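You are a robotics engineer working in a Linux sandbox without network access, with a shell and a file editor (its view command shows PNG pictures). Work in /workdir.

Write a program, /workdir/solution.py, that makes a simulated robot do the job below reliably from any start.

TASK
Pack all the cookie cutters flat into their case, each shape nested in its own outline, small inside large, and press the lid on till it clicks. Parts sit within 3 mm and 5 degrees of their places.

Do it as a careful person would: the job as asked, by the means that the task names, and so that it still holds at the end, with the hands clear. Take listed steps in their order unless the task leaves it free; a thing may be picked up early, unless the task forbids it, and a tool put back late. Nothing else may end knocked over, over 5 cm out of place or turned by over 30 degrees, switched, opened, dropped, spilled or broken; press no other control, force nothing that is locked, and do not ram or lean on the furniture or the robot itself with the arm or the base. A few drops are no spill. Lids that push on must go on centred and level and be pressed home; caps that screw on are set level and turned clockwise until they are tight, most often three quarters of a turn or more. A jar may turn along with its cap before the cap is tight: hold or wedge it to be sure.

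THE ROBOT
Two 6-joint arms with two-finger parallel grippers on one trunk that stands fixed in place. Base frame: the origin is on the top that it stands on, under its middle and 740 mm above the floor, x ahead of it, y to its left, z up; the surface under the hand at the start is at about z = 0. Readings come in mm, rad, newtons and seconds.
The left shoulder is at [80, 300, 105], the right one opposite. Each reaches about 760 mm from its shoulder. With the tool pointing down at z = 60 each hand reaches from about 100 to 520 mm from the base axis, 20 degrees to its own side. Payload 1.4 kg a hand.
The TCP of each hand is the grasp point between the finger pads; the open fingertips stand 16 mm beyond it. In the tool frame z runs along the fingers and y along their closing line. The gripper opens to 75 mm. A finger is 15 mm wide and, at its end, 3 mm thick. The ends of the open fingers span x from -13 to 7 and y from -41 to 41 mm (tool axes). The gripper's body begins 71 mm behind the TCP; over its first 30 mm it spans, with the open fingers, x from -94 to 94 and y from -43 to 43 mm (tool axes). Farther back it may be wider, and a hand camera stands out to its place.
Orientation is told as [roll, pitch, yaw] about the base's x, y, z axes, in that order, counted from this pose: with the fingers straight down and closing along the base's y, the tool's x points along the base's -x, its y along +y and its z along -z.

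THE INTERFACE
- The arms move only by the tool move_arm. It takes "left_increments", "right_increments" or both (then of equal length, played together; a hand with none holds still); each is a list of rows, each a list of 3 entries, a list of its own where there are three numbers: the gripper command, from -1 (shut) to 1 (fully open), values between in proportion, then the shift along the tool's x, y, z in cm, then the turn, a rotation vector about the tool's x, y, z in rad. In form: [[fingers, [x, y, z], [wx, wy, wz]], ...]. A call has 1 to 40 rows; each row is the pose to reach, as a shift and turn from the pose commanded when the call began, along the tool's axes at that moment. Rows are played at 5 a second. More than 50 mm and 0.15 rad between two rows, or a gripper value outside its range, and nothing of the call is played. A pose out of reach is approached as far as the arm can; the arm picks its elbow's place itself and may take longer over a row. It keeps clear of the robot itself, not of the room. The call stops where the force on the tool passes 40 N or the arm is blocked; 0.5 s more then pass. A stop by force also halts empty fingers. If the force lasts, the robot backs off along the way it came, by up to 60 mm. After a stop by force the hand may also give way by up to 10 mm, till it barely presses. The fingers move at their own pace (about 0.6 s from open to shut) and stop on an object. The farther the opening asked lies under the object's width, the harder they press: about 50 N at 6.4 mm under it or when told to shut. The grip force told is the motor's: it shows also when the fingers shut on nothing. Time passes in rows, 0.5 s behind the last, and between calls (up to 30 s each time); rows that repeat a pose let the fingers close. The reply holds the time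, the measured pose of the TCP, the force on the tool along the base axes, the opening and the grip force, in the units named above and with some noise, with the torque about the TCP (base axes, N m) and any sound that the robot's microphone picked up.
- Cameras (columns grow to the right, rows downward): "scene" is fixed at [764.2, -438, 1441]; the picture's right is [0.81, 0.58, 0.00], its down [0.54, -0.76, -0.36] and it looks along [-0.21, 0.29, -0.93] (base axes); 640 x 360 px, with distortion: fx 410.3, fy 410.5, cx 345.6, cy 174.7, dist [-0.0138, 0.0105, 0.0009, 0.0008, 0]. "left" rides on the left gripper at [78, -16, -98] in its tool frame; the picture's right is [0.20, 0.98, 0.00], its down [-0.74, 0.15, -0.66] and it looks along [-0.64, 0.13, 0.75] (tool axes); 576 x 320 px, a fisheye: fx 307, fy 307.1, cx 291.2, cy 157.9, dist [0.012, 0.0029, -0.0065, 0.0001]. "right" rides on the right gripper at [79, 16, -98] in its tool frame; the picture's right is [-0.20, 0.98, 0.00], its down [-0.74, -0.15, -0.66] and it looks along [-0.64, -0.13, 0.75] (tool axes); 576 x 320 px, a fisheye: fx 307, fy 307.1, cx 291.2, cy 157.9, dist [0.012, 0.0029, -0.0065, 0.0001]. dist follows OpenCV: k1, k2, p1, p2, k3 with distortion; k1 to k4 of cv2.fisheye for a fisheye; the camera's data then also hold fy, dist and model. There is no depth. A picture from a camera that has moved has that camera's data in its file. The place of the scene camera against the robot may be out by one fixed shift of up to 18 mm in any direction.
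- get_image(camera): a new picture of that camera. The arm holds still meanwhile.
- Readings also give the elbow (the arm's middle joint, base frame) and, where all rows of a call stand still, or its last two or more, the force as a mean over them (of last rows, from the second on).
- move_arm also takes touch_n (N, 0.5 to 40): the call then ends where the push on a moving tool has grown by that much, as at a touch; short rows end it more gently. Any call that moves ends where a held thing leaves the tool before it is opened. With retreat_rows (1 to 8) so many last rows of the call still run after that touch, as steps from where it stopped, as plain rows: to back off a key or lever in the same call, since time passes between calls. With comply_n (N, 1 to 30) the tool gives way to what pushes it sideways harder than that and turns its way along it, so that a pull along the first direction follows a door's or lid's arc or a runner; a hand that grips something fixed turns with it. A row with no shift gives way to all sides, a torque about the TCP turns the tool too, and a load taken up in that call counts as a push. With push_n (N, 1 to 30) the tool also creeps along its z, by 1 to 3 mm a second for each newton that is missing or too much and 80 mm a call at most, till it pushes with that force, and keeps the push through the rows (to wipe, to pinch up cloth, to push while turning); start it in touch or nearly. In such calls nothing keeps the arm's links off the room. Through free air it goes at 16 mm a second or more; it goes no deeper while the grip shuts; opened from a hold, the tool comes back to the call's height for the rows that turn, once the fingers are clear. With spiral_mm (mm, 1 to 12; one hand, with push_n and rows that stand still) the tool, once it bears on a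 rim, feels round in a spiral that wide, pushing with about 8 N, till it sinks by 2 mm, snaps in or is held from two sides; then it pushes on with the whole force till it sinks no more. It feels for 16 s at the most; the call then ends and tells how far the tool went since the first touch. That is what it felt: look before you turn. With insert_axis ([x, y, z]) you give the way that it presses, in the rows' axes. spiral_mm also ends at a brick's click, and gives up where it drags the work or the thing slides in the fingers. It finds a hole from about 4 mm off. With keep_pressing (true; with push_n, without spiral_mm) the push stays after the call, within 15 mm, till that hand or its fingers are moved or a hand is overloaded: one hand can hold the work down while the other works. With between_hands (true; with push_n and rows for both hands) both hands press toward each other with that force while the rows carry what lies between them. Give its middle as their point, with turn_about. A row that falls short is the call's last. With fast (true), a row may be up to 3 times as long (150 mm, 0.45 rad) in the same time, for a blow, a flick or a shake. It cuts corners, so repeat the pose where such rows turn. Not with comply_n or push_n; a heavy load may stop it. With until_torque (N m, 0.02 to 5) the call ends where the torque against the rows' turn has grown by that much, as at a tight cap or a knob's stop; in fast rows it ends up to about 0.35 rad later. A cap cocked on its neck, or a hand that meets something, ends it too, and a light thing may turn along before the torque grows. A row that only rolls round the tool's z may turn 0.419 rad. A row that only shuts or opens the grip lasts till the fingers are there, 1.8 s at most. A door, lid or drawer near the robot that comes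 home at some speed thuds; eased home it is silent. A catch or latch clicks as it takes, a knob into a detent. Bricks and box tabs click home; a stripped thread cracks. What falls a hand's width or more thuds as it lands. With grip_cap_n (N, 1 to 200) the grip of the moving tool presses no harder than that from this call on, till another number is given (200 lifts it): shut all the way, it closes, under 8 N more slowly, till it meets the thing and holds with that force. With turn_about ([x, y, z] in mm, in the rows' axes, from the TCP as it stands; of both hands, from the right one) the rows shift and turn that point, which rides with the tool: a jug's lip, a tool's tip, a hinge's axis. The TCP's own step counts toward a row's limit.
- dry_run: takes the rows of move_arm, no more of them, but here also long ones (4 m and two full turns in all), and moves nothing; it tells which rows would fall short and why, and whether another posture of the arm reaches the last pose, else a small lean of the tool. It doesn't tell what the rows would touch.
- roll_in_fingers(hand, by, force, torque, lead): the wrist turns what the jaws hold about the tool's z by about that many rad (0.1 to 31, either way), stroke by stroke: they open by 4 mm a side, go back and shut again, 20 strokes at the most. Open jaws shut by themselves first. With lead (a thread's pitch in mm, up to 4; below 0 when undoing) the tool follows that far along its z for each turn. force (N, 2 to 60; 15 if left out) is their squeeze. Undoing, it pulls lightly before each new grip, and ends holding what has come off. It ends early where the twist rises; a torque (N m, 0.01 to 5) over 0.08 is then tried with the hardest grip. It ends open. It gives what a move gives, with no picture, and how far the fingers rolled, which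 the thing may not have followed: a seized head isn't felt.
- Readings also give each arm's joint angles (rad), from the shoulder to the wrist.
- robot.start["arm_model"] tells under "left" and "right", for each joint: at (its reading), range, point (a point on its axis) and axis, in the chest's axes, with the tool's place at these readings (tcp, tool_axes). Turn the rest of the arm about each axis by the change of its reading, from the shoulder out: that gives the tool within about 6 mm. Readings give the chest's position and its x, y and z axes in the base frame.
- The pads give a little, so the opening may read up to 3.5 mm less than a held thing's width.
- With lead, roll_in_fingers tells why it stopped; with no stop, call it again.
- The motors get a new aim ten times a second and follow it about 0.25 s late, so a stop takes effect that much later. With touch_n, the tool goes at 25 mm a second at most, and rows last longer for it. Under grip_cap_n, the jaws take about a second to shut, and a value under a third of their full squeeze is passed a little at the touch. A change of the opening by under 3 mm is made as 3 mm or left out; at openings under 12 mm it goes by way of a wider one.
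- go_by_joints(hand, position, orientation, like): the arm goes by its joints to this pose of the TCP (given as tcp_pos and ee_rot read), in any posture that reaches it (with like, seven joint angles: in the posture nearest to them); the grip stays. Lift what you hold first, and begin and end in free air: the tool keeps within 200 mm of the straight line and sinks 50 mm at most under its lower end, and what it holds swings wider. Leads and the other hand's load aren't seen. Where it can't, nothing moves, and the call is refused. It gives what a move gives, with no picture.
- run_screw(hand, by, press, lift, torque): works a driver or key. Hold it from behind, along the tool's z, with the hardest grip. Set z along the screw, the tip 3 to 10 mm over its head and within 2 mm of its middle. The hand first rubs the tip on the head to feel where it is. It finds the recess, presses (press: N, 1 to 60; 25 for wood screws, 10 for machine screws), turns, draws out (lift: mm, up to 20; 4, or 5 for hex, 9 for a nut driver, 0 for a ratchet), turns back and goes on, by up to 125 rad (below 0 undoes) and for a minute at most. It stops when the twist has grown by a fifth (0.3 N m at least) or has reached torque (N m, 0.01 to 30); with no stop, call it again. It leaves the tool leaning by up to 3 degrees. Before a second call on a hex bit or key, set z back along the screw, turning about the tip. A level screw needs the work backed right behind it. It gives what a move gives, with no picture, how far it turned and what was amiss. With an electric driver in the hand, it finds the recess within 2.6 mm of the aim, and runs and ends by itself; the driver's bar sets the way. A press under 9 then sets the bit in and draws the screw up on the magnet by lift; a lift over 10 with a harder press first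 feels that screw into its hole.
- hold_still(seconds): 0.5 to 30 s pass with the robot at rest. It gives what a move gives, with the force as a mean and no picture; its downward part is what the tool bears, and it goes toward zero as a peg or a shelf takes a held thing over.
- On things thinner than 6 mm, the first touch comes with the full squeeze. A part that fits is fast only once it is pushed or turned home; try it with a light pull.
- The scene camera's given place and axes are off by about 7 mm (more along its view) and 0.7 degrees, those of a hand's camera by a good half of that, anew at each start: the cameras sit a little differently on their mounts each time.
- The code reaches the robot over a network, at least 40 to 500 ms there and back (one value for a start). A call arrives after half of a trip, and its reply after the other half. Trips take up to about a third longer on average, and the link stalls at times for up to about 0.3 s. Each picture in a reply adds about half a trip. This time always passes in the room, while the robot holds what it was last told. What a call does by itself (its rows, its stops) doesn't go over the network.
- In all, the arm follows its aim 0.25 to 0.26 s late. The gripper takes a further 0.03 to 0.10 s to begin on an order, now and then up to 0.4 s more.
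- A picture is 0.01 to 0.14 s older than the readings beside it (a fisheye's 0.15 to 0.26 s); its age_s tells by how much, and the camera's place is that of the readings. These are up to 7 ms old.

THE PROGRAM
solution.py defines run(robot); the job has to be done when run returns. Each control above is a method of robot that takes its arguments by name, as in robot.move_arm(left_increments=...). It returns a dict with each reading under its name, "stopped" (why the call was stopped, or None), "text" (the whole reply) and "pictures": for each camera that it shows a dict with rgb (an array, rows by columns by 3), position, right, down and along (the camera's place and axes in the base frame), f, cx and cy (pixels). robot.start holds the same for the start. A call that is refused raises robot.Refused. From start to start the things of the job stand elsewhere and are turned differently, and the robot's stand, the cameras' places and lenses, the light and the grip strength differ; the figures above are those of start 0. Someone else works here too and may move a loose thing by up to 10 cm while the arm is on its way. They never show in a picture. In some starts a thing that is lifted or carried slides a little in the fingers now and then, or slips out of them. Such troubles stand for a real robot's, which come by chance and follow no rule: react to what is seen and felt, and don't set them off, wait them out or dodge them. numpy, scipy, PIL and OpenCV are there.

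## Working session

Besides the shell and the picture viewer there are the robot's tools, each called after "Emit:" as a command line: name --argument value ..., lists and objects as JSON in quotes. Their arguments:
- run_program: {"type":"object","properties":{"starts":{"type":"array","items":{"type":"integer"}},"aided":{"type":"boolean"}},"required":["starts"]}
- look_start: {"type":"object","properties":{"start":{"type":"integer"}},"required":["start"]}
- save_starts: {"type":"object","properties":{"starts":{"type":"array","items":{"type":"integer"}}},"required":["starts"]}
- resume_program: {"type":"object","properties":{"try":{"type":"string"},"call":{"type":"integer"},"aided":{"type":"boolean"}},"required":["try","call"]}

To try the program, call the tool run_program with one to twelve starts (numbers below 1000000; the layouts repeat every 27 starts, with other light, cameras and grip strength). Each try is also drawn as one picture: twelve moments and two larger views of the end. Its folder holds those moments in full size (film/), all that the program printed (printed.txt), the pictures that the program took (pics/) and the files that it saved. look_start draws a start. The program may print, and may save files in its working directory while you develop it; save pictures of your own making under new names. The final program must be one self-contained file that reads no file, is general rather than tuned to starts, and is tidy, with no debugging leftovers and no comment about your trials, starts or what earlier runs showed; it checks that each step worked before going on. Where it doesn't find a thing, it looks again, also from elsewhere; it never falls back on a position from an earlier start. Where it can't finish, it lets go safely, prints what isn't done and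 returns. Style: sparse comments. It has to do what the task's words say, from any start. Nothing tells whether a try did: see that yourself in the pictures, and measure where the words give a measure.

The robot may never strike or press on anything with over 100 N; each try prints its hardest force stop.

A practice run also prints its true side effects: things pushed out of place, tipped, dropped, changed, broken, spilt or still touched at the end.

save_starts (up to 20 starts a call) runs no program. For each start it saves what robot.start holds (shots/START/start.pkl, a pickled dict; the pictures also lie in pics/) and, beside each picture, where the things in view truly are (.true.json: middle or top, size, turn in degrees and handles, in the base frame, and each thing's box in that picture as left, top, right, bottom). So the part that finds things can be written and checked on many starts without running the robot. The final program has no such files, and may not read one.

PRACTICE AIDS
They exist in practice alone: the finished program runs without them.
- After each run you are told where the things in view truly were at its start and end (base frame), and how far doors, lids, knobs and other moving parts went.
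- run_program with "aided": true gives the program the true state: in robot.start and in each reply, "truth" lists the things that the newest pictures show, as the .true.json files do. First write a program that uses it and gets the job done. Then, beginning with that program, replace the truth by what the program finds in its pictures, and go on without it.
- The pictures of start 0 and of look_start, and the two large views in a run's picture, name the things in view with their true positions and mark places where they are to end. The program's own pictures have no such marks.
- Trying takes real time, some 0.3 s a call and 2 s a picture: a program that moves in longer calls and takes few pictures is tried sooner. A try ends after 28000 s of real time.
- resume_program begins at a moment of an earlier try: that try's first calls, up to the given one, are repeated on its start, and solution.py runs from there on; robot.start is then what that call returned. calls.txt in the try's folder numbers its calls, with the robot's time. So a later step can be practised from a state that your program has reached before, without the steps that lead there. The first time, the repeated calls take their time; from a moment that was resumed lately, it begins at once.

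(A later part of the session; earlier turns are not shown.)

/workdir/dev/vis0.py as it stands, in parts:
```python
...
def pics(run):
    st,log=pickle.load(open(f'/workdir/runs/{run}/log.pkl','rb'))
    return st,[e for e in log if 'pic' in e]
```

```bash
cd /workdir; cat src/30_view.py src/40_kin.py
```

```text
# ---------------------------------------------------------------- pictures

BLUR = 1.15


class View:
    """A picture with its camera. Poses of things are told in the camera's frame."""

    def __init__(self, picture):
        self.rgb = np.asarray(picture['rgb'], np.float32)
        self.size = np.array(self.rgb.shape[1::-1])
        self.focal = np.array([picture['f'], picture.get('fy', picture['f'])])
        self.centre = np.array([picture['cx'], picture['cy']])
        self.dist = np.r_[picture.get('dist', []), np.zeros(5)]
        self.fisheye = picture.get('model') == 'fisheye'
        u, _, vt = np.linalg.svd(np.array([picture[k] for k in ('right', 'down', 'along')]).T)
        self.told = pose(picture['position'])
        self.told[:3, :3] = u @ vt
        self.blocked = np.zeros(self.rgb.shape[:2], np.float32)

    def pixel(self, X):
        k = self.dist
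        if self.fisheye:
            r = norm(X[..., :2]) + 1e-9
            a = np.arctan2(r, X[..., 2])
            s = np.minimum(a * a, 2.)
            a = a * (1 + s * (k[0] + s * (k[1] + s * (k[2] + s * k[3]))))
            return X[..., :2] * (a / r)[..., None] * self.focal + self.centre
        x, y = X[..., 0] / X[..., 2], X[..., 1] / X[..., 2]
        s = x * x + y * y
        g = 1 + s * (k[0] + s * (k[1] + s * k[4]))
        return np.stack([x * g + 2 * k[2] * x * y + k[3] * (s + 2 * x * x),
                         y * g + 2 * k[3] * x * y + k[2] * (s + 2 * y * y)], -1) * self.focal + self.centre

    def ray(self, uv):
        m = (np.asarray(uv, float) - self.centre) / self.focal
        for _ in range(6):
            r = norm(m)[..., None] + 1e-9
            X = np.concatenate([m * np.sin(r) / r, np.cos(r)] if self.fisheye else [m, r * 0 + 1], -1)
            m = m + (uv - self.pixel(X)) / self.focal
        return unit(X)

    def on_plane(self, camera, uv, z):
        d = self.ray(uv) @ camera[:3, :3].T
        return camera[:3, 3] + d * (z - camera[2, 3]) / np.minimum(d[..., 2:], -1e-3)

    def inside(self, uv, margin=0):
        return ((uv > margin) & (uv < self.size - 1 - margin)).all(-1)

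    def samples(self, body, T, others=()):
        """The body's edge samples in open view: numbers, pixels and outward normals."""
        i, out = body.visible(inv(T)[:3, 3])
        X = apply(T, body.points[i])
        uv = self.pixel(X)
        n = unit(self.pixel(X + .1 * body.tangent[i] @ T[:3, :3].T) - uv)[:, ::-1] * [1, -1]
        out = out @ T[:3, :3].T
        n *= np.sign(dot(self.pixel(X + .1 * out) - uv, n))[:, None]
        ok = self.inside(uv, 4)
        ok[ok] = self.blocked[uv[ok, 1].round().astype(int), uv[ok, 0].round().astype(int)] == 0
        for other, place in others:
            back = inv(place)
            for side in (-1.3, 1.3):
                ok[ok] = ~other.hides(back[:3, 3], apply(back, (X + side * out)[ok]), .99)
        return i[ok], uv[ok], n[ok]

    def edges(self, body, T, reach, others=()):
        """Seeks each sample's edge along its normal, up to reach pixels away."""
        i, uv, n = self.samples(body, T, others)
        if len(i) < 8:
            return i[:0], uv[:0], n[:0], len(i)
        band = body.width[i] > 0
        side = apply(T, body.points[i] + body.face[i] * body.width[i, None] / 2)
        half = np.where(band, np.maximum(np.abs(dot(self.pixel(side) - uv, n)), .9), 0)
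        shifts = np.arange(-reach - .5, reach + .51, .5)
        steps = np.arange(-reach - 7, reach + 7.01, .5)
        line = uv[:, None] + steps[:, None] * n[:, None]
        across = (n[:, ::-1] * [1, -1])[:, None]
        profile = sum(cv2.remap(self.rgb, (line + k * across).astype(np.float32), None, cv2.INTER_CUBIC,
                                borderMode=cv2.BORDER_REPLICATE) for k in (-1, 0, 1)) / 3
        slope = np.gradient(profile, .5, axis=1)
        x = (steps - shifts[:, None]).astype(np.float32)
        outer, inner = (np.exp(-.5 * ((x - h[:, None, None].astype(np.float32)) / BLUR) ** 2) @ slope / 2
                        for h in (half, -half))
        overlap = np.exp(-(np.maximum(half, .9) / BLUR) ** 2)[:, None]
        power = dot(outer, outer)
        both = (power + dot(inner, inner) - 2 * overlap * dot(outer, inner)) / (1 - overlap ** 2)
        power = np.where(band[:, None], both, power)
        gate = ramp(-dot(outer, body.hue[i][:, None]) / np.sqrt(power + 1), 0, .33)
        if band.any():
            middle = profile[band, 13:-13]
            bright = likeness(middle, body.colour) * middle.max(-1)
            gate[band] = (bright / np.maximum(bright.max(1, keepdims=True), 50)) ** 3
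        peak = (power[:, 1:-1] >= power[:, :-2]) & (power[:, 1:-1] > power[:, 2:])
        score = peak * (np.sqrt(power) * gate * np.exp(-.5 * (shifts / reach) ** 2))[:, 1:-1]
        j, k = score.argmax(1) + 1, np.arange(len(i))
        a, b, c = power[k, j - 1], power[k, j], power[k, j + 1]
        shift = shifts[j] + np.clip(.25 * (a - c) / (a - 2 * b + c - 1e-6), -.5, .5)
        ok = score.max(1) > 6
        return i[ok], (uv + shift[:, None] * n)[ok], n[ok], len(i)

    def fit(self, body, T, spread, reaches=(6, 4, 3, 2, 2), others=()):
        """Fits the body's pose to its edges, starting from T, which is good to spread in its own axes."""
        start, prior = T, np.diag(1 / np.array(spread, float) ** 2)
        for reach in reaches:
            i, uv, n, count = self.edges(body, T, reach, others)
            if len(i) < 8:
                return Fit(start, 0., 0, prior)
            P = body.points[i]
            for _ in range(3):
                miss = dot(self.pixel(apply(T, P)) - uv, n)
                G = (dot(self.pixel(apply(T, P + .01 * np.eye(3)[:, None])) - uv, n) - miss).T / .01
                J = np.c_[G, np.cross(P, G)]
                weight = 1 / ((reach / 5) ** 2 + miss ** 2) / 2
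                H = (J.T * weight) @ J + prior
                d = -np.linalg.solve(H, J.T @ (weight * miss) + prior @ twist(inv(start) @ T))
                T = T @ pose(d[:3], d[3:])
        good = int((np.abs(miss) < .7).sum())
        return Fit(T, good / count, good, H)

    def slide(self, body, T, reach, others=()):
        """T swung about the camera to where the body's outline meets most edges."""
        i, uv, n = self.samples(body, T, others)
        keep = (body.width[i] == 0) | (dot(inv(T)[:3, 3] - body.points[i], body.face[i]) < 0)
        i, uv, n = i[keep], uv[keep], n[keep]
        span = np.arange(-reach, reach + 1, 2.)
        grid = np.stack(np.meshgrid(span, span), -1).reshape(-1, 2)
        score = np.zeros(len(grid))
        for hue in np.unique(body.hue[i], axis=0):
            k = (body.hue[i] == hue).all(1)
            plane = cv2.GaussianBlur(self.rgb @ -hue.astype(np.float32), (0, 0), 2)
            slope = np.dstack(np.gradient(plane)[::-1]) * (1 - self.blocked[..., None])
            seen = cv2.remap(slope, (uv[k][:, None] + grid).astype(np.float32), None, cv2.INTER_LINEAR)
            score += np.clip(dot(seen, n[k][:, None]), -8, 8).sum(0)
        middle = uv.mean(0) if len(uv) else self.centre
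        return pose(turn=np.cross(self.ray(middle), self.ray(middle + grid[score.argmax()]))) @ T


class Fit:
    def __init__(self, place, share, count, information):
        self.place, self.share, self.count, self.information = place, share, count, information

    def good(self, share=.55, count=30):
        return self.share >= share and self.count >= count


# ---------------------------------------------------------------- the arms

SHOULDER, UPPER_ARM, FOREARM, FOREARM_BEND, WRIST = 20., 264., 252.2, .2402, 73.9
TCP = np.array([44.1, 0., 166.3])
DOWN = pose(turn=(0, PI, 0))


class Chain:
    """Kinematics of an arm, with the joints of both arms counted like those of the right one."""

    def __init__(self, start, side):
        model = start['arm_model'][side]
        self.base = np.array(start['chest position']) + np.r_[model['point'][0][:2], model['point'][1][2]]
        limits = np.array(model['range'])[[0, 1, 3, 4, 5, 6]] - np.array([0, 0, 0, 0, PI / 2, 0])[:, None]
        if side == 'left':
            limits[0] = -limits[0, ::-1]
        self.low, self.high = limits.T

    def joints(self, q):
        """Places of the elbow, the wrist's first joint and its middle."""
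        a = np.array([q[1], q[1] + q[2] - FOREARM_BEND, q[1] + q[2] + q[3]])
        links = np.array([UPPER_ARM, FOREARM, WRIST])
        r = SHOULDER + np.cumsum(links * np.sin(a))
        return self.base + np.c_[r * np.cos(q[0]), r * np.sin(q[0]), np.cumsum(links * np.cos(a))]

    def forward(self, q):
        T = (pose(self.joints(q)[2], (0, 0, q[0])) @ pose(turn=(0, q[1] + q[2] + q[3], 0))
             @ pose(turn=(q[4], 0, 0)) @ pose(turn=(0, 0, q[5])))
        T[:3, 3] += T[:3, :3] @ TCP
        return T

    def inverse(self, T):
        """Joint angles for a pose; the elbow stays just short of straight where it is too far."""
        w = apply(T, -TCP) - self.base
        swing = np.arctan2(w[1], w[0])
        M = flat(0, 0, -swing)[:3, :3] @ T[:3, :3]
        pitch = np.arctan2(M[0, 2], M[2, 2]) % (2 * PI)
        r, z = np.hypot(*w[:2]) - SHOULDER - WRIST * np.sin(pitch), w[2] - WRIST * np.cos(pitch)
        bend = np.arccos(np.clip((r * r + z * z - UPPER_ARM ** 2 - FOREARM ** 2) / (2 * UPPER_ARM * FOREARM), -1, 1))
        lift = np.arctan2(r, z) - np.arctan2(FOREARM * np.sin(bend), UPPER_ARM + FOREARM * np.cos(bend))
        return np.array([swing, lift, bend + FOREARM_BEND, pitch - lift - bend - FOREARM_BEND,
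                         -np.arcsin(np.clip(M[1, 2], -1, 1)), np.arctan2(M[1, 0], M[1, 1])])

    def margin(self, q):
        """How far the joints stay from their ends and the elbow from straight."""
        return min((q - self.low).min(), (self.high - q).min(), (q[2] - FOREARM_BEND - .12) / 2)


def read_pose(reply, side):
    T = pose(reply[side + '_tcp_pos'])
    T[:3, :3] = Rotation.from_euler('xyz', reply[side + '_ee_rot']).as_matrix() @ DOWN[:3, :3]
    return T
```

```bash
cd /workdir; cat dev/lib0.py dev/vis0.py dev/fit1.py dev/cal_case.py dev/cal_cut.py dev/mont.py dev/t_kin.py
```

```text
import numpy as np, pickle
from scipy.spatial.transform import Rotation as Rot
R0=np.diag([-1.,1,-1])
def rv(v): return Rot.from_rotvec(v).as_matrix()
def lg(R): return Rot.from_matrix(R).as_rotvec()
def eul(e): return Rot.from_euler('xyz',e).as_matrix()@R0
def to_eul(R): return Rot.from_matrix(R@R0).as_euler('xyz')
def pose(r,h): return np.array(r[h+'_tcp_pos'],float), eul(r[h+'_ee_rot'])
J=[0,1,3,4,5,6]
class Kin:
    def __init__(s,start,h):
        m=start['arm_model'][h]; c=np.array(start['chest position'])
        s.q0=np.array(m['at'])[J]; s.rng=np.array(m['range'])[J]
        s.pt=np.array(m['point'])[J]+c; s.ax=np.array(m['axis'],float)[J]; s.ax/=np.linalg.norm(s.ax,axis=1)[:,None]
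        s.p0=np.array(m['tcp'])+c; s.R0=Rot.from_matrix(np.array(m['tool_axes']).T).as_matrix()
    def fk(s,q,jac=False):
        R=np.eye(3);t=np.zeros(3);A=[];P=[]
        for i in range(6):
            A.append(R@s.ax[i]);P.append(R@s.pt[i]+t)
            Ri=rv(s.ax[i]*(q[i]-s.q0[i])); t=t+R@(s.pt[i]-Ri@s.pt[i]); R=R@Ri
        p=R@s.p0+t; R=R@s.R0
        if jac:
            A=np.array(A);P=np.array(P)
            return p,R,np.vstack([np.cross(A,p-P).T,A.T])
        return p,R
    def ik(s,p,R,q):
        q=np.array(q,float)
        for _ in range(40):
            a,B,Jm=s.fk(q,True); e=np.r_[p-a,200*lg(R@B.T)]; Jm[3:]*=200
            if np.abs(e).max()<1e-3: break
            d=np.linalg.solve(Jm.T@Jm+4*np.eye(6),Jm.T@e); d*=min(1,0.3/np.abs(d).max()); q=q+d
        return q
class Arm:
    def __init__(s,robot,h,log):
        s.robot=robot;s.h=h;s.log=log;s.k=Kin(robot.start,h);s.g=1.
        s.p,s.R=pose(robot.start,h); s.r=robot.start
    def rec(s,r,tag):
        s.r=r
        s.log.append(dict(tag=tag,h=s.h,cp=s.p.copy(),cR=s.R.copy(),g=s.g,**{k:v for k,v in r.items() if k not in('pictures',)}))
        return r
    def q(s): return np.array(s.r[s.h+'_joint angles'])[J]
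    def jump(s,p,R,tag='jump'):
        r=s.robot.go_by_joints(hand=s.h,position=list(map(float,p)),orientation=list(map(float,to_eul(R))))
        s.p=np.array(p,float);s.R=R.copy(); return s.rec(r,tag)
    def rows(s,poses,tag='',g=None,**kw):
        if g is not None: s.g=g
        rows=[[s.g,(s.R.T@(p-s.p)/10).tolist(),lg(s.R.T@R).tolist()] for p,R in poses]
        r=s.robot.move_arm(**{s.h+'_increments':rows},**kw)
        s.p,s.R=np.array(poses[-1][0],float),poses[-1][1].copy(); return s.rec(r,tag)
    def move(s,p,R=None,tag='',step=25,astep=0.1,hold=0,**kw):
        R=s.R if R is None else R; p=np.array(p,float)
        w=lg(s.R.T@R); n=int(max(1,np.ceil(np.linalg.norm(p-s.p)/step),np.ceil(np.linalg.norm(w)/astep)))
        return s.rows([(s.p+(p-s.p)*i/n,s.R@rv(w*i/n)) for i in range(1,n+1)]+[(p,R)]*hold,tag,**kw)
    def still(s,t,tag='still'): return s.rec(s.robot.hold_still(seconds=t),tag)
    def look(s,tag='pic',cam=None):
        r=s.robot.get_image(camera=cam or s.h); pic=r['pictures'][cam or s.h]
        s.log.append(dict(tag=tag,h=s.h,cam=cam or s.h,pic=pic,truth=r.get('truth'),last={k:v for k,v in s.r.items() if k not in('pictures','truth')})); return pic
def jmove(a,q1,tag='jm',hold=1,**kw):
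    k=a.k; q0=k.ik(a.p,a.R,a.q()); n=1
    while True:
        P=[k.fk(q0+(q1-q0)*i/n) for i in range(n+1)]
        if all(np.linalg.norm(P[i+1][0]-P[i][0])<40 and np.linalg.norm(lg(P[i][1].T@P[i+1][1]))<0.13 for i in range(n)): break
        n+=1
    P=P[1:]+[P[-1]]*hold
    for i in range(0,len(P),40): r=a.rows(P[i:i+40],tag,**kw)
    return r
def down(a,xy,z,rel,tilt=0):
    b=a.k.pt[0][:2]; az=np.arctan2(xy[1]-b[1],xy[0]-b[0])
    R=rv([0,0,az])@rv([0,-tilt,0])@rv([0,0,rel])@R0
    sg=1 if a.h=='right' else -1
    q=a.k.ik(np.r_[xy[:2],z],R,[sg*az,0.6,1.2,1.2,1.57,sg*-rel])
    p,R2=a.k.fk(q)
    ok=np.linalg.norm(p-np.r_[xy[:2],z])<0.5 and np.all(q>a.k.rng[:,0]+.02) and np.all(q<a.k.rng[:,1]-.02)
    return q if ok else None
import numpy as np, cv2, pickle
from lib0 import rv, lg
class Cam:
    def __init__(s,pic):
        s.img=pic['rgb']; s.f=np.array([pic['f'],pic.get('fy',pic['f'])]); s.c=np.array([pic['cx'],pic['cy']])
        s.k=np.array(pic.get('dist',[0]*5),float); s.fish=pic.get('model')=='fisheye'
        u,_,vt=np.linalg.svd(np.array([pic['right'],pic['down'],pic['along']]).T); s.R=u@vt; s.p=np.array(pic['position'],float)
    def pix(s,X):
        k=s.k
        if s.fish:
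            r=np.hypot(X[...,0],X[...,1])+1e-9; t=np.arctan2(r,X[...,2]); t2=np.minimum(t*t,2.)
            d=t*(1+t2*(k[0]+t2*(k[1]+t2*(k[2]+t2*k[3]))))
            return X[...,:2]*(d/r)[...,None]*s.f+s.c
        x,y=X[...,0]/X[...,2],X[...,1]/X[...,2]; r2=x*x+y*y; g=1+r2*(k[0]+r2*(k[1]+r2*k[4]))
        return np.stack([x*g+2*k[2]*x*y+k[3]*(r2+2*x*x),y*g+k[2]*(r2+2*y*y)+2*k[3]*x*y],-1)*s.f+s.c
    def proj(s,X): return s.pix((X-s.p)@s.R)
def rz(a): return rv([0,0,a])
def sample(img,uv):
    return cv2.remap(img,uv[...,0].astype(np.float32),uv[...,1].astype(np.float32),cv2.INTER_LINEAR)
def pics(run):
    st,log=pickle.load(open(f'/workdir/runs/{run}/log.pkl','rb'))
    return st,[e for e in log if 'pic' in e]
import numpy as np, cv2
from vis0 import *
from fit0 import offset,star,rnd,sq,heart,finger_mask
from scipy.optimize import least_squares
HUE={'red':[1,-.6,-.6],'yellow':[.5,.5,-1.2],'blue':[-1.2,0,1],'brown':[-.33,-.33,-.33],'white':[.5,0,.5],'case':[.6,0,.4]}
class Body:
    def __init__(s,rings,step=2.5,like=None):
        F=[];W=[];s.counts=[];ci=0
        def pts(P):
            nonlocal ci
            e=np.roll(P,-1,0)-P; L=np.linalg.norm(e,axis=1); t=e/L[:,None]
            cnt=np.maximum(1,((L-1.5)/step).astype(int)) if like is None else like.counts[ci]; ci+=1; s.counts.append(cnt)
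            i=np.repeat(np.arange(len(P)),cnt); f=np.concatenate([(np.arange(k)+.5)/k for k in cnt]); f=.5+(f-.5)*(1-1.5/np.maximum(L[i],1.5))
            return P[i]+e[i]*f[:,None],t[i],np.c_[t[i,1],-t[i,0]],np.c_[t[:,1],-t[:,0]]
        def add(p,z,t,n,n2,w,c,ri):
            o=np.zeros((len(p),1)); up=lambda v:np.c_[v,o] if np.ndim(v)==2 else o+v
            F.append(np.c_[p,o+z,up(t),up(n),up(n2),o+w,o+HUE[c],o+ri])
        for ri,(outer,w,z0,z1,c) in enumerate(rings):
            band=c not in('brown',)
            if band:
                p,t,n,_=pts(offset(outer,-w/2)); add(p,z1,t,n,[0,0,1],w,c,ri)
            for P,side in ((outer,1),(offset(outer,-w),-1)):
                W.append(np.c_[P,np.roll(P,-1,0),np.tile([z0,z1],(len(P),1))])
                if c=='case' and side<0: continue
                p,t,n,ns=pts(P)
                add(p,z0,t,side*n,[0,0,-1],0,c,ri)
                if not band: add(p,z1,t,side*n,[0,0,1],0,c,ri)
                elif side>0:
                    for f in (.15,.3,.45,.6,.75): add(P,z0+f*(z1-z0),[0,0,1],ns,np.roll(ns,1,0),0,c,ri)
        F=np.vstack(F); s.X,s.T,s.N,s.N2,s.w,s.hue,s.ring=F[:,:3],F[:,3:6],F[:,6:9],F[:,9:12],F[:,12],F[:,13:16],F[:,16].astype(int)
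        W=np.vstack(W); s.A,s.B,s.Z=W[:,:2],W[:,2:4],W[:,4:]
    def hits(s,C,X,hi):
        D=X-C; e=s.B-s.A; w=s.A-C[:2]
        den=np.outer(D[:,0],e[:,1])-np.outer(D[:,1],e[:,0]); den[np.abs(den)<1e-9]=1e-9
        t=(w[:,0]*e[:,1]-w[:,1]*e[:,0])/den; u=(np.outer(D[:,1],w[:,0])-np.outer(D[:,0],w[:,1]))/den
        z=C[2]+t*D[:,2:]
        return ((u>=0)&(u<=1)&(t>0)&(t<hi)&(z>s.Z[:,0])&(z<s.Z[:,1])).any(1)
    def outline(s,C):
        V=C-s.X; a=(V*s.N).sum(1)>0; b=(V*s.N2).sum(1)>0; band=s.w>0
        i=np.flatnonzero((a!=b)|band); band=band[i]; out=s.N[i]+s.N2[i]*~band[:,None]
        m=np.cross(s.T[i],V[i]); m/=np.linalg.norm(m,axis=1)[:,None]; m*=np.sign((m*out).sum(1))[:,None]
        ok=np.where(band,~s.hits(C,s.X[i],.995),~s.hits(C,s.X[i]+.7*m,2)&~s.hits(C,s.X[i]-.7*m,.96))
        return i[ok],m[ok]
SIG=1.15
def measure(cam,body,R,t,L,fm=None):
    i,m=body.outline(-R.T@t)
    Xc=body.X[i]@R.T+t; uv=cam.pix(Xc); n=(cam.pix(Xc+body.T[i]@R.T*.1)-uv)[:,::-1]*[1,-1]; n/=np.linalg.norm(n,axis=1)[:,None]
    n*=np.sign(((cam.pix(Xc+.1*m@R.T)-uv)*n).sum(1))[:,None]
    hw=np.abs(((cam.pix(Xc+(body.N[i]*body.w[i,None]/2)@R.T)-uv)*n).sum(1))
    h,w=cam.img.shape[:2]; ok=(uv>L+4).all(1)&(uv<[w-L-5,h-L-5]).all(1)
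    i,uv,n,hw=i[ok],uv[ok],n[ok],hw[ok]; band=body.w[i]>0
    if len(i)==0: return i,uv,n
    D=np.arange(-L-.5,L+.51,.5); S=np.arange(-L-7,L+7.01,.5); tg=n[:,::-1]*[1,-1]
    im=cam.img.astype(np.float32); U=uv[:,None]+S[None,:,None]*n[:,None]
    pr=sum(cv2.remap(im,(U+k*tg[:,None]).astype(np.float32),None,cv2.INTER_CUBIC) for k in(-1,0,1))/3
    g=np.gradient(pr,.5,axis=1); hw=np.where(band,np.maximum(hw,.9),0)
    x=S[None,None]-D[None,:,None]; G=lambda c:np.exp(-.5*((x-c[:,None,None])/SIG)**2)/np.sqrt(2*SIG*np.sqrt(np.pi))
    a=G(hw)@g; b=G(-hw)@g; rho=np.where(band,np.exp(-(hw/SIG)**2),0)[:,None]
    E=np.where(band[:,None],((a*a+b*b).sum(2)-2*rho*(a*b).sum(2))/(1-rho**2+1e-6),(a*a).sum(2))
    hue=body.hue[i][:,None]; c=(pr*hue).sum(2)[:,13:-13]; ah=(a*hue).sum(2); bh=(b*hue).sum(2)
    gate=np.where(band[:,None],np.clip((bh-ah)/np.sqrt(E+1),0,1)*np.clip(c/(c.max(1,keepdims=True).clip(8)),0,1)**2,np.clip(-ah/np.sqrt(E+1)*3,0,1))
    pk=(E[:,1:-1]>=E[:,:-2])&(E[:,1:-1]>E[:,2:])
    sc=np.where(pk,(np.sqrt(E)*gate)[:,1:-1],0)*np.exp(-.5*(D[1:-1]/L)**2); j=sc.argmax(1)+1; r=np.arange(len(j))
    u,v,z=E[r,j-1],E[r,j],E[r,j+1]; d=(D[j]+.25*(u-z)/(u-2*v+z-1e-6)).clip(-L-.5,L+.5)
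    ok=sc.max(1)>7
    q=uv+d[:,None]*n
    if fm is not None: p=np.round(q).astype(int); ok&=fm[p[:,1],p[:,0]]==0
    return i[ok],q[ok],n[ok]
def fit(cam,body,R,t,Ls=(12,12,8,8,5,5,3,3,2,2),fm=None):
    for L in Ls:
        i,q,n=measure(cam,body,R,t,L,fm)
        if len(i)<12: return None
        for it in range(3):
            Y=body.X[i]@R.T; f=lambda Z:((cam.pix(Z)-q)*n).sum(1)
            r=f(Y+t); G=np.stack([(f(Y+t+.01*e)-r)/.01 for e in np.eye(3)],1)
            Jm=np.c_[G,np.cross(Y,G)]
            w=1/(1+(r/(L/5))**2); H=(Jm*w[:,None]).T@Jm+np.diag([.02]*3+[300]*3)*(1 if L>3 else .3)
            d=-np.linalg.solve(H,Jm.T@(w*r)); t=t+d[:3]; R=rv(d[3:])@R
    return R,t,(i,q,n),r
from fit0 import draw
def shift_search(cam,body,R,t,fm,rad=40):
    im=cam.img.astype(np.float32); i,m=body.outline(-R.T@t); best=None; g=np.arange(-rad,rad+1,2)
    keep=(body.w[i]==0)|((-R.T@t-body.X[i])*body.N[i]).sum(1).__lt__(0); i,m=i[keep],m[keep]
    for yaw in (-.06,-.03,0,.03,.06):
        Rr=R@rz(yaw); Xc=body.X[i]@Rr.T+t; uv=cam.pix(Xc); n=cam.pix(Xc+.1*m@Rr.T)-uv; n/=np.linalg.norm(n,axis=1)[:,None]
        S=np.zeros((len(g),len(g)))
        for c in np.unique(body.hue[i],axis=0):
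            ch=cv2.GaussianBlur(im@-c.astype(np.float32),(0,0),2); gx=cv2.Sobel(ch,-1,1,0)/8*(1-fm); gy=cv2.Sobel(ch,-1,0,1)/8*(1-fm)
            k=(body.hue[i]==c).all(1); U=(uv[k][:,None]+np.stack(np.meshgrid(g,g),-1).reshape(-1,2)[None]).astype(np.float32)
            S+=np.clip(sample(gx,U)*n[k,:1]+sample(gy,U)*n[k,1:],-10,10).sum(0).reshape(S.shape)
        a,b=np.unravel_index(S.argmax(),S.shape)
        if best is None or S.max()>best[0]: best=(S.max(),g[b],g[a],Rr)
    W=rv([-best[2]/cam.f[1],best[1]/cam.f[0],0]); return W@best[3],W@t
from fit0 import *
np.set_printoptions(precision=2,suppress=True,linewidth=200)
P0=dict(sx=-44,sy=44,sR=40,srho=.6,hx=44,hy=44,ha=39,rx=-44,ry=-44,rR=33.5,qx=44,qy=-44,qh=29,w=2,z0=3,z1=10,zc=35,b1=0,b2=0,hn=0)
def case(p,like=None):
    H=heart(p['ha']); H[7,1]+=p['hn']
    O=[star(p['sR'],p['srho'])+[p['sx'],p['sy']],H+[p['hx'],p['hy']],rnd(p['rR'])+[p['rx'],p['ry']],sq(p['qh'])+[p['qx'],p['qy']]]
    return Body([(o,offset(o,-p['w']),p['z0'],p['z1'],'brown') for o in O]+[(sq(96),sq(93),0,p['zc'],'case')],3,like)
class CB(Body): pass
def patch(b):
    def outline(C,b=b):
        V=C-b.X; a=(V*b.N).sum(1)>0; c=(V*b.N2).sum(1)>0
        i=np.flatnonzero((a!=c)&((b.col!='case')|(b.kind<3))); out=b.N[i]+b.N2[i]
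        m=np.cross(b.T[i],V[i]); m/=np.linalg.norm(m,axis=1)[:,None]; m*=np.sign((m*out).sum(1))[:,None]
        ok=~b.hits(C,b.X[i]+0.6*m,0,2)&~b.hits(C,b.X[i]+0.02*m,0,0.995)
        return i[ok],m[ok]
    b.outline=outline; return b
if __name__=='__main__':
  for run in ('006_start1','006_start24'):
    st,P=pics(run); fm=finger_mask(P); T=[x for x in st['truth'] if x['name']=='cookie cutter case'][0]
    Rw=rz(np.radians(T['yaw'])); tw=np.array([*T['centre'][:2],0])
    p=dict(P0); V=[]
    b=patch(case(p))
    for e in P:
        if not e['tag'].startswith('cookie'): continue
        c=Cam(e['pic']); R=c.R.T@Rw; t=c.R.T@(tw-c.p)
        R,t=shift_search(c,b,R,t,fm); V.append([c,R,t,e])
    keys=list(p)
    for rep in range(3):
        b=patch(case(p)); M=[]
        for v in V:
            o=fit(v[0],b,v[1],v[2],fm=fm,Ls=(8,8,5,5,3,3) if rep==0 else (3,2,2)); v[1],v[2]=o[:2]; M.append(o[2])
        def res(x):
            pp=dict(zip(keys,x)); bb=case(pp,b); out=[]
            for k,(v,(i,q,n)) in enumerate(zip(V,M)):
                d=x[len(keys)+6*k:][:6]
                out.append(((v[0].pix(bb.X[i]@(rv(d[3:]/100)@v[1]).T+v[2]+d[:3])-q)*n).sum(1)+np.where(b.col[i]=='brown',pp['b1'],pp['b2']))
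            return np.concatenate(out)
        s=least_squares(res,np.r_[[p[k] for k in keys],np.zeros(6*len(V))],loss='cauchy',f_scale=.4,max_nfev=8)
        p=dict(zip(keys,s.x))
        for k,v in enumerate(V): d=s.x[len(keys)+6*k:][:6]; v[1]=rv(d[3:]/100)@v[1]; v[2]=v[2]+d[:3]
    print({k:round(float(v),2) for k,v in p.items()},np.median(np.abs(s.fun)))
    for v in V:
        c=v[0]; Rc=Rw@v[1].T; pc=tw-Rc@v[2]
        print(np.array(v[3]['last']['right_joint angles']),'cam err',pc-c.p,np.degrees(lg(Rc@c.R.T)))
    b=patch(case(p)); cv2.imwrite(f'/tmp/{run}.png',draw(V[1][0],b,V[1][1],V[1][2],None))
from fit1 import *
import sys
np.set_printoptions(precision=2,suppress=True,linewidth=200)
COL={'large':'red','medium':'yellow','small':'blue','tiny':'white'}; LV={'large':0,'medium':1,'small':2,'tiny':3}
def shape(s,p):
    if s=='star': return star(p['a'],p['b'])
    if s=='round': return rnd(p['a'])
    if s=='square': return sq(p['a'])
    H=heart(p['a']); H[7,1]+=p['b']; H[0,1]+=p['c']; H[:,1]*=p['e']; return H
INIT={'star':dict(a=32,b=.6),'round':dict(a=30),'square':dict(a=25.5),'heart':dict(a=34.8,b=0,c=0,e=1)}
def body(s,lv,c,p,like=None):
    o=offset(shape(s,p),-3.5*lv); return Body([(o,2.0,0,22,c)],2,like)
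D={r:pics(r) for r in ('006_start1','006_start24')}; FM={r:finger_mask(D[r][1]) for r in D}
ims=[]
for s in INIT:
  for sz in LV:
    p=dict(INIT[s],bias=0); V=[]
    for run,(st,P) in D.items():
        for e in P:
            if e['tag']!=f'{sz} {s} cutter': continue
            T=[x for x in e['truth'] if x['name']==e['tag']]
            if not T: continue
            T=T[0]; c=Cam(e['pic']); b=body(s,LV[sz],COL[sz],p)
            Rw=rz(np.radians(T['yaw'])); tw=np.array([*T['centre'][:2],0])
            R,t=shift_search(c,b,c.R.T@Rw,c.R.T@(tw-c.p),FM[run]); V.append([c,R,t,FM[run]])
    if not V: continue
    keys=list(p)
    for rep in range(3):
        b=body(s,LV[sz],COL[sz],p); M=[]
        for v in V:
            o=fit(v[0],b,v[1],v[2],fm=v[3],Ls=(8,8,8,5,5,3,3) if rep==0 else (3,2,2)); v[1],v[2]=o[:2]; M.append(o[2])
        def res(x):
            pp=dict(zip(keys,x)); bb=body(s,LV[sz],COL[sz],pp,b); out=[.1*x[len(keys):],[pp["bias"]*.1]]
            for k,(v,(i,q,n)) in enumerate(zip(V,M)):
                d=x[len(keys)+6*k:][:6]
                out.append(((v[0].pix(bb.X[i]@(rv(d[3:]/100)@v[1]).T+v[2]+d[:3])-q)*n).sum(1)+pp["bias"]*(b.w[i]==0))
            return np.concatenate(out)
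        so=least_squares(res,np.r_[[p[k] for k in keys],np.zeros(6*len(V))],loss='cauchy',f_scale=.4,max_nfev=8)
        p=dict(zip(keys,so.x))
        for k,v in enumerate(V): d=so.x[len(keys)+6*k:][:6]; v[1]=rv(d[3:]/100)@v[1]; v[2]=v[2]+d[:3]
    print(sz,s,len(V),{k:round(float(v),3) for k,v in p.items()},round(np.median(np.abs(so.fun)),3),np.ptp(offset(shape(s,p),-3.5*LV[sz]),axis=0))
    v=V[1]; b=body(s,LV[sz],COL[sz],p); im=draw(v[0],b,v[1],v[2],M[1][1],sc=4); u=(v[0].pix(v[2]+v[1][:,2]*11)*4).astype(int)
    im=cv2.copyMakeBorder(im,300,300,300,300,0); ims.append(im[u[1]+60:u[1]+540,u[0]+60:u[0]+540])
ims+=[ims[0]*0]*(16-len(ims))
cv2.imwrite('/tmp/a.png',np.vstack([np.hstack(ims[i:i+4]) for i in (0,4,8)]))
import sys,cv2,numpy as np
out=sys.argv[1]; sc=float(sys.argv[2]); nc=int(sys.argv[3])
ims=[cv2.imread(f) for f in sys.argv[4:]]
h,w=ims[0].shape[:2]
T=[]
for f,i in zip(sys.argv[4:],ims):
    i=cv2.resize(i,(int(w*sc),int(h*sc)),interpolation=cv2.INTER_CUBIC)
    cv2.putText(i,f.split('/')[-1][:14],(4,14),0,0.45,(255,255,0),1); T.append(i)
while len(T)%nc: T.append(T[0]*0)
cv2.imwrite(out,np.vstack([np.hstack(T[k:k+nc]) for k in range(0,len(T),nc)]))
from sol import *
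import pickle
np.set_printoptions(precision=2,suppress=True,linewidth=200)
E=[];M={'left':[],'right':[]}
for s in range(27):
    st=pickle.load(open(f'/workdir/shots/{s}/start.pkl','rb'))
    for h in M:
        c=Chain(st,h); m=st['arm_model'][h]; q=np.array(m['at'])[[0,1,3,4,5,6]]-[0,0,0,0,PI/2,0]
        if h=='left': q*=[-1,1,1,1,-1,-1]
        T=c.forward(q); E.append(np.r_[T[:3,3]-np.array(m['tcp'])-st['chest position'],1000*(c.inverse(T)-q),1000*(c.inverse(read_pose(st,h))-q)])
        p=st['pictures'][h]; M[h].append(np.r_[twist(inv(read_pose(st,h))@View(p).told)*[1,1,1,1000,1000,1000],p['f'],p['cx'],p['cy'],*p['rgb'].shape[:2]])
print(np.mean(E,0),np.std(E,0),sep='\n')
for h in M: print(np.mean(M[h],0),np.std(M[h],0),sep='\n')
print(np.array(M['right'])[:,6])
```

View /workdir/start0/pics/000_scene.png

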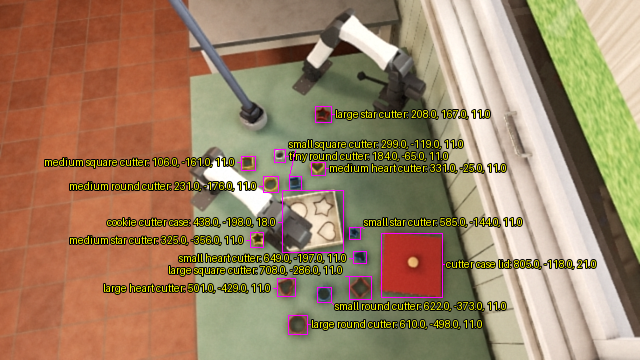

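```bash
cd /workdir; ls runs/006_start1 runs/006_start1/pics | head -100; cat shots/0/pics/*scene*.true.json | head -c 2500
```

```text
runs/006_start1:
calls.txt
film
film.png
log.pkl
pics
printed.txt
solution.py

runs/006_start1/pics:
000_left.json
000_left.png
000_right.json
000_right.png
000_scene.json
000_scene.png
004_right.json
004_right.png
006_right.json
006_right.png
009_right.json
009_right.png
012_right.json
012_right.png
014_right.json
014_right.png
017_right.json
017_right.png
020_right.json
020_right.png
022_right.json
022_right.png
025_right.json
025_right.png
028_right.json
028_right.png
030_right.json
030_right.png
033_right.json
033_right.png
036_right.json
036_right.png
038_right.json
038_right.png
041_right.json
041_right.png
044_right.json
044_right.png
046_right.json
046_right.png
049_right.json
049_right.png
051_right.json
051_right.png
054_right.json
054_right.png
056_right.json
056_right.png
059_right.json
059_right.png
061_right.json
061_right.png
064_right.json
064_right.png
066_right.json
066_right.png
069_right.json
069_right.png
071_right.json
071_right.png
074_right.json
074_right.png
076_right.json
076_right.png
079_right.json
079_right.png
081_right.json
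081_right.png
084_right.json
084_right.png
086_right.json
086_right.png
089_right.json
089_right.png
091_right.json
091_right.png
094_right.json
094_right.png
096_right.json
096_right.png
099_right.json
099_right.png
101_right.json
101_right.png
103_right.json
103_right.png
106_right.json
106_right.png
108_right.json
108_right.png
{"time_s": 0.0, "things": [{"name": "large star cutter", "centre": [208.0, 167.0, 11.0], "size": [61.0, 58.0, 22.0], "yaw": 174.0, "tilt": 0, "foot_top_z": [0.0, 22.0], "box": [315, 106, 331, 122]}, {"name": "medium star cutter", "centre": [325.0, -356.0, 11.0], "size": [49.0, 47.0, 22.0], "yaw": -27.0, "tilt": 0, "foot_top_z": [0.0, 22.0], "box": [250, 232, 263, 247]}, {"name": "small star cutter", "centre": [585.0, -144.0, 11.0], "size": [37.0, 35.0, 22.0], "yaw": -52.0, "tilt": 0, "foot_top_z": [0.0, 22.0], "box": [349, 227, 360, 239]}, {"name": "large heart cutter", "centre": [501.0, -429.0, 11.0], "size": [59.0, 54.0, 22.0], "yaw": -73.0, "tilt": 0, "foot_top_z": [0.0, 22.0], "box": [277, 278, 295, 296]}, {"name": "medium heart cutter", "centre": [331.0, -25.0, 11.0], "size": [52.0, 45.0, 22.0], "yaw": 37.0, "tilt": 0, "foot_top_z": [0.0, 22.0], "box": [311, 162, 325, 175]}, {"name": "small heart cutter", "centre": [649.0, -197.0, 11.0], "size": [44.0, 37.0, 22.0], "yaw": -175.0, "tilt": 0, "foot_top_z": [0.0, 22.0], "box": [353, 251, 366, 263]}, {"name": "large round cutter", "centre": [610.0, -498.0, 11.0], "size": [60.0, 60.0, 22.0], "yaw": -43.0, "tilt": 0, "foot_top_z": [0.0, 22.0], "box": [288, 315, 307, 334]}, {"name": "medium round cutter", "centre": [231.0, -176.0, 11.0], "size": [53.0, 53.0, 22.0], "yaw": -63.0, "tilt": 0, "foot_top_z": [0.0, 22.0], "box": [263, 176, 278, 192]}, {"name": "small round cutter", "centre": [622.0, -373.0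, 11.0], "size": [46.0, 46.0, 22.0], "yaw": -83.0, "tilt": 0, "foot_top_z": [0.0, 22.0], "box": [317, 287, 331, 302]}, {"name": "tiny round cutter", "centre": [184.0, -65.0, 11.0], "size": [39.0, 39.0, 22.0], "yaw": -57.0, "tilt": 0, "foot_top_z": [0.0, 22.0], "box": [274, 149, 285, 162]}, {"name": "large square cutter", "centre": [708.0, -286.0, 11.0], "size": [51.0, 51.0, 22.0], "yaw": -104.0, "tilt": 0, "foot_top_z": [0.0, 22.0], "box": [349, 276, 371, 299]}, {"name": "medium square cutter", "centre": [106.0, -161.0, 11.0], "size": [44.0, 44.0, 22.0], "yaw": -46.0, "tilt": 0, "foot_top_z": [0.0, 22.0], "box": [241, 156, 255, 170]}, {"name": "small square cutter", "centre": [299.0, -119.0, 11.0], "size": [37.0, 37.0, 22.0], "yaw": 46.0, "tilt": 0, "foot_top_z": [0.0, 22.0], "box": [289, 176, 301, 190]}, {"name": "cutter case lid", "centre": [805.0, -118.0, 21.0], "size": [200.0, 200.0, 42.0], "yaw": 120.0, "tilt": 0, "foot_top_z": [0.0, 42.0], "handles": [[805.0, -118.0, 35.0]], "box": [381, 233, 442, 297]}, {"
```

```bash
cd /workdir/dev; python3 -c "
from vis0 import *
for r in ('006_start1','006_start24'):
    st,P=pics(r); print([ (i,e['tag']) for i,e in enumerate(P)])
st,P=pics('006_start1')
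idx=[i for i,e in enumerate(P) if 'lid' in e['tag']]+[i for i,e in enumerate(P) if e['tag'].startswith('cookie')][:2]
ims=[cv2.resize(P[i]['pic']['rgb'][...,::-1],None,fx=1.5,fy=1.5,interpolation=cv2.INTER_CUBIC) for i in idx]
cv2.imwrite('/tmp/a.png',np.vstack([np.hstack(ims[i:i+2]) for i in (0,2,4)]))
"; cat fit0.py | grep -n "def finger_mask" -A12; grep -n "def draw" -A14 fit0.py
```

```text
[(0, 'large heart cutter'), (1, 'large heart cutter'), (2, 'large heart cutter'), (3, 'large round cutter'), (4, 'large round cutter'), (5, 'large round cutter'), (6, 'small round cutter'), (7, 'small round cutter'), (8, 'small round cutter'), (9, 'large square cutter'), (10, 'large square cutter'), (11, 'large square cutter'), (12, 'small heart cutter'), (13, 'small heart cutter'), (14, 'small heart cutter'), (15, 'cutter case lid'), (16, 'cutter case lid'), (17, 'cutter case lid'), (18, 'cutter case lid'), (19, 'cookie cutter case'), (20, 'cookie cutter case'), (21, 'cookie cutter case'), (22, 'cookie cutter case'), (23, 'cookie cutter case'), (24, 'cookie cutter case'), (25, 'cookie cutter case'), (26, 'cookie cutter case'), (27, 'cookie cutter case'), (28, 'cookie cutter case'), (29, 'cookie cutter case'), (30, 'cookie cutter case'), (31, 'cookie cutter case'), (32, 'cookie cutter case'), (33, 'cookie cutter case'), (34, 'cookie cutter case'), (35, 'cookie cutter case'), (36, 'cookie cutter case'), (37, 'medium heart cutter'), (38, 'medium heart cutter'), (39, 'medium heart cutter'), (40, 'medium round cutter'), (41, 'medium round cutter'), (42, 'medium round cutter'), (43, 'small square cutter'), (44, 'small square cutter'), (45, 'small square cutter'), (46, 'medium square cutter'), (47, 'medium square cutter'), (48, 'medium square cutter')]
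[(0, 'medium star cutter'), (1, 'medium star cutter'), (2, 'medium star cutter'), (3, 'medium square cutter'), (4, 'medium square cutter'), (5, 'medium square cutter'), (6, 'tiny round cutter'), (7, 'tiny round cutter'), (8, 'tiny round cutter'), (9, 'small square cutter'), (10, 'small square cutter'), (11, 'small square cutter'), (12, 'medium heart cutter'), (13, 'medium heart cutter'), (14, 'medium heart cutter'), (15, 'medium round cutter'), (16, 'medium round cutter'), (17, 'medium round cutter'), (18, 'large star cutter'), (19, 'large star cutter'), (20, 'large star cutter'), (21, 'cookie cutter case'), (22, 'cookie cutter case'), (23, 'cookie cutter case'), (24, 'cookie cutter case'), (25, 'cookie cutter case'), (26, 'cookie cutter case'), (27, 'cookie cutter case'), (28, 'cookie cutter case'), (29, 'cookie cutter case'), (30, 'cookie cutter case'), (31, 'cookie cutter case'), (32, 'cookie cutter case'), (33, 'cookie cutter case'), (34, 'cookie cutter case'), (35, 'cookie cutter case'), (36, 'cookie cutter case'), (37, 'cookie cutter case'), (38, 'cookie cutter case'), (39, 'large heart cutter'), (40, 'large heart cutter'), (41, 'large heart cutter'), (42, 'large square cutter'), (43, 'large square cutter'), (44, 'large square cutter'), (45, 'small star cutter'), (46, 'small star cutter'), (47, 'small star cutter'), (48, 'small heart cutter'), (49, 'small heart cutter'), (50, 'small heart cutter'), (51, 'large round cutter'), (52, 'large round cutter'), (53, 'large round cutter')]
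81:def finger_mask(P):
82-    im=np.array([p['pic']['rgb'] for p in P]).astype(float); m=(np.percentile(im.max(3),85,axis=0)<85)&(np.median(im.max(3)-im.min(3),axis=0)<16)
83-    return cv2.dilate(m.astype(np.uint8),np.ones((9,9),np.uint8))
84-def draw(cam,body,R,t,q=None,sc=3,im=None):
85-    if im is None: im=cv2.resize(cam.img[:,:,::-1],None,fx=sc,fy=sc,interpolation=cv2.INTER_CUBIC)
86-    i,m=body.outline(-R.T@t)
87-    for p in cam.pix(body.X[i]@R.T+t): cv2.circle(im,tuple(((p+.5)*sc*16-8).astype(int)),16,(255,255,0),-1,cv2.LINE_AA,4)
88-    if q is not None:
89-        for p in q: cv2.circle(im,tuple(((p+.5)*sc*16-8).astype(int)),12,(255,0,255),-1,cv2.LINE_AA,4)
90-    return im
91-def shift_search(cam,body,R,t,fm,rad=40):
92-    im=cam.img.astype(np.float32); i,m=body.outline(-R.T@t)
93-    Xc=body.X[i]@R.T+t; best=None
84:def draw(cam,body,R,t,q=None,sc=3,im=None):
85-    if im is None: im=cv2.resize(cam.img[:,:,::-1],None,fx=sc,fy=sc,interpolation=cv2.INTER_CUBIC)
86-    i,m=body.outline(-R.T@t)
87-    for p in cam.pix(body.X[i]@R.T+t): cv2.circle(im,tuple(((p+.5)*sc*16-8).astype(int)),16,(255,255,0),-1,cv2.LINE_AA,4)
88-    if q is not None:
89-        for p in q: cv2.circle(im,tuple(((p+.5)*sc*16-8).astype(int)),12,(255,0,255),-1,cv2.LINE_AA,4)
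90-    return im
91-def shift_search(cam,body,R,t,fm,rad=40):
92-    im=cam.img.astype(np.float32); i,m=body.outline(-R.T@t)
93-    Xc=body.X[i]@R.T+t; best=None
94-    g=np.arange(-rad,rad+1,2); 
95-    for yaw in (-.06,-.03,0,.03,.06):
96-        Rr=R@rz(yaw); Xc=body.X[i]@Rr.T+t; uv=cam.pix(Xc); n=cam.pix(Xc+.1*m@Rr.T)-uv; n/=np.linalg.norm(n,axis=1)[:,None]
97-        S=np.zeros((len(g),len(g)))
98-        for c in set(body.col[i]):
```

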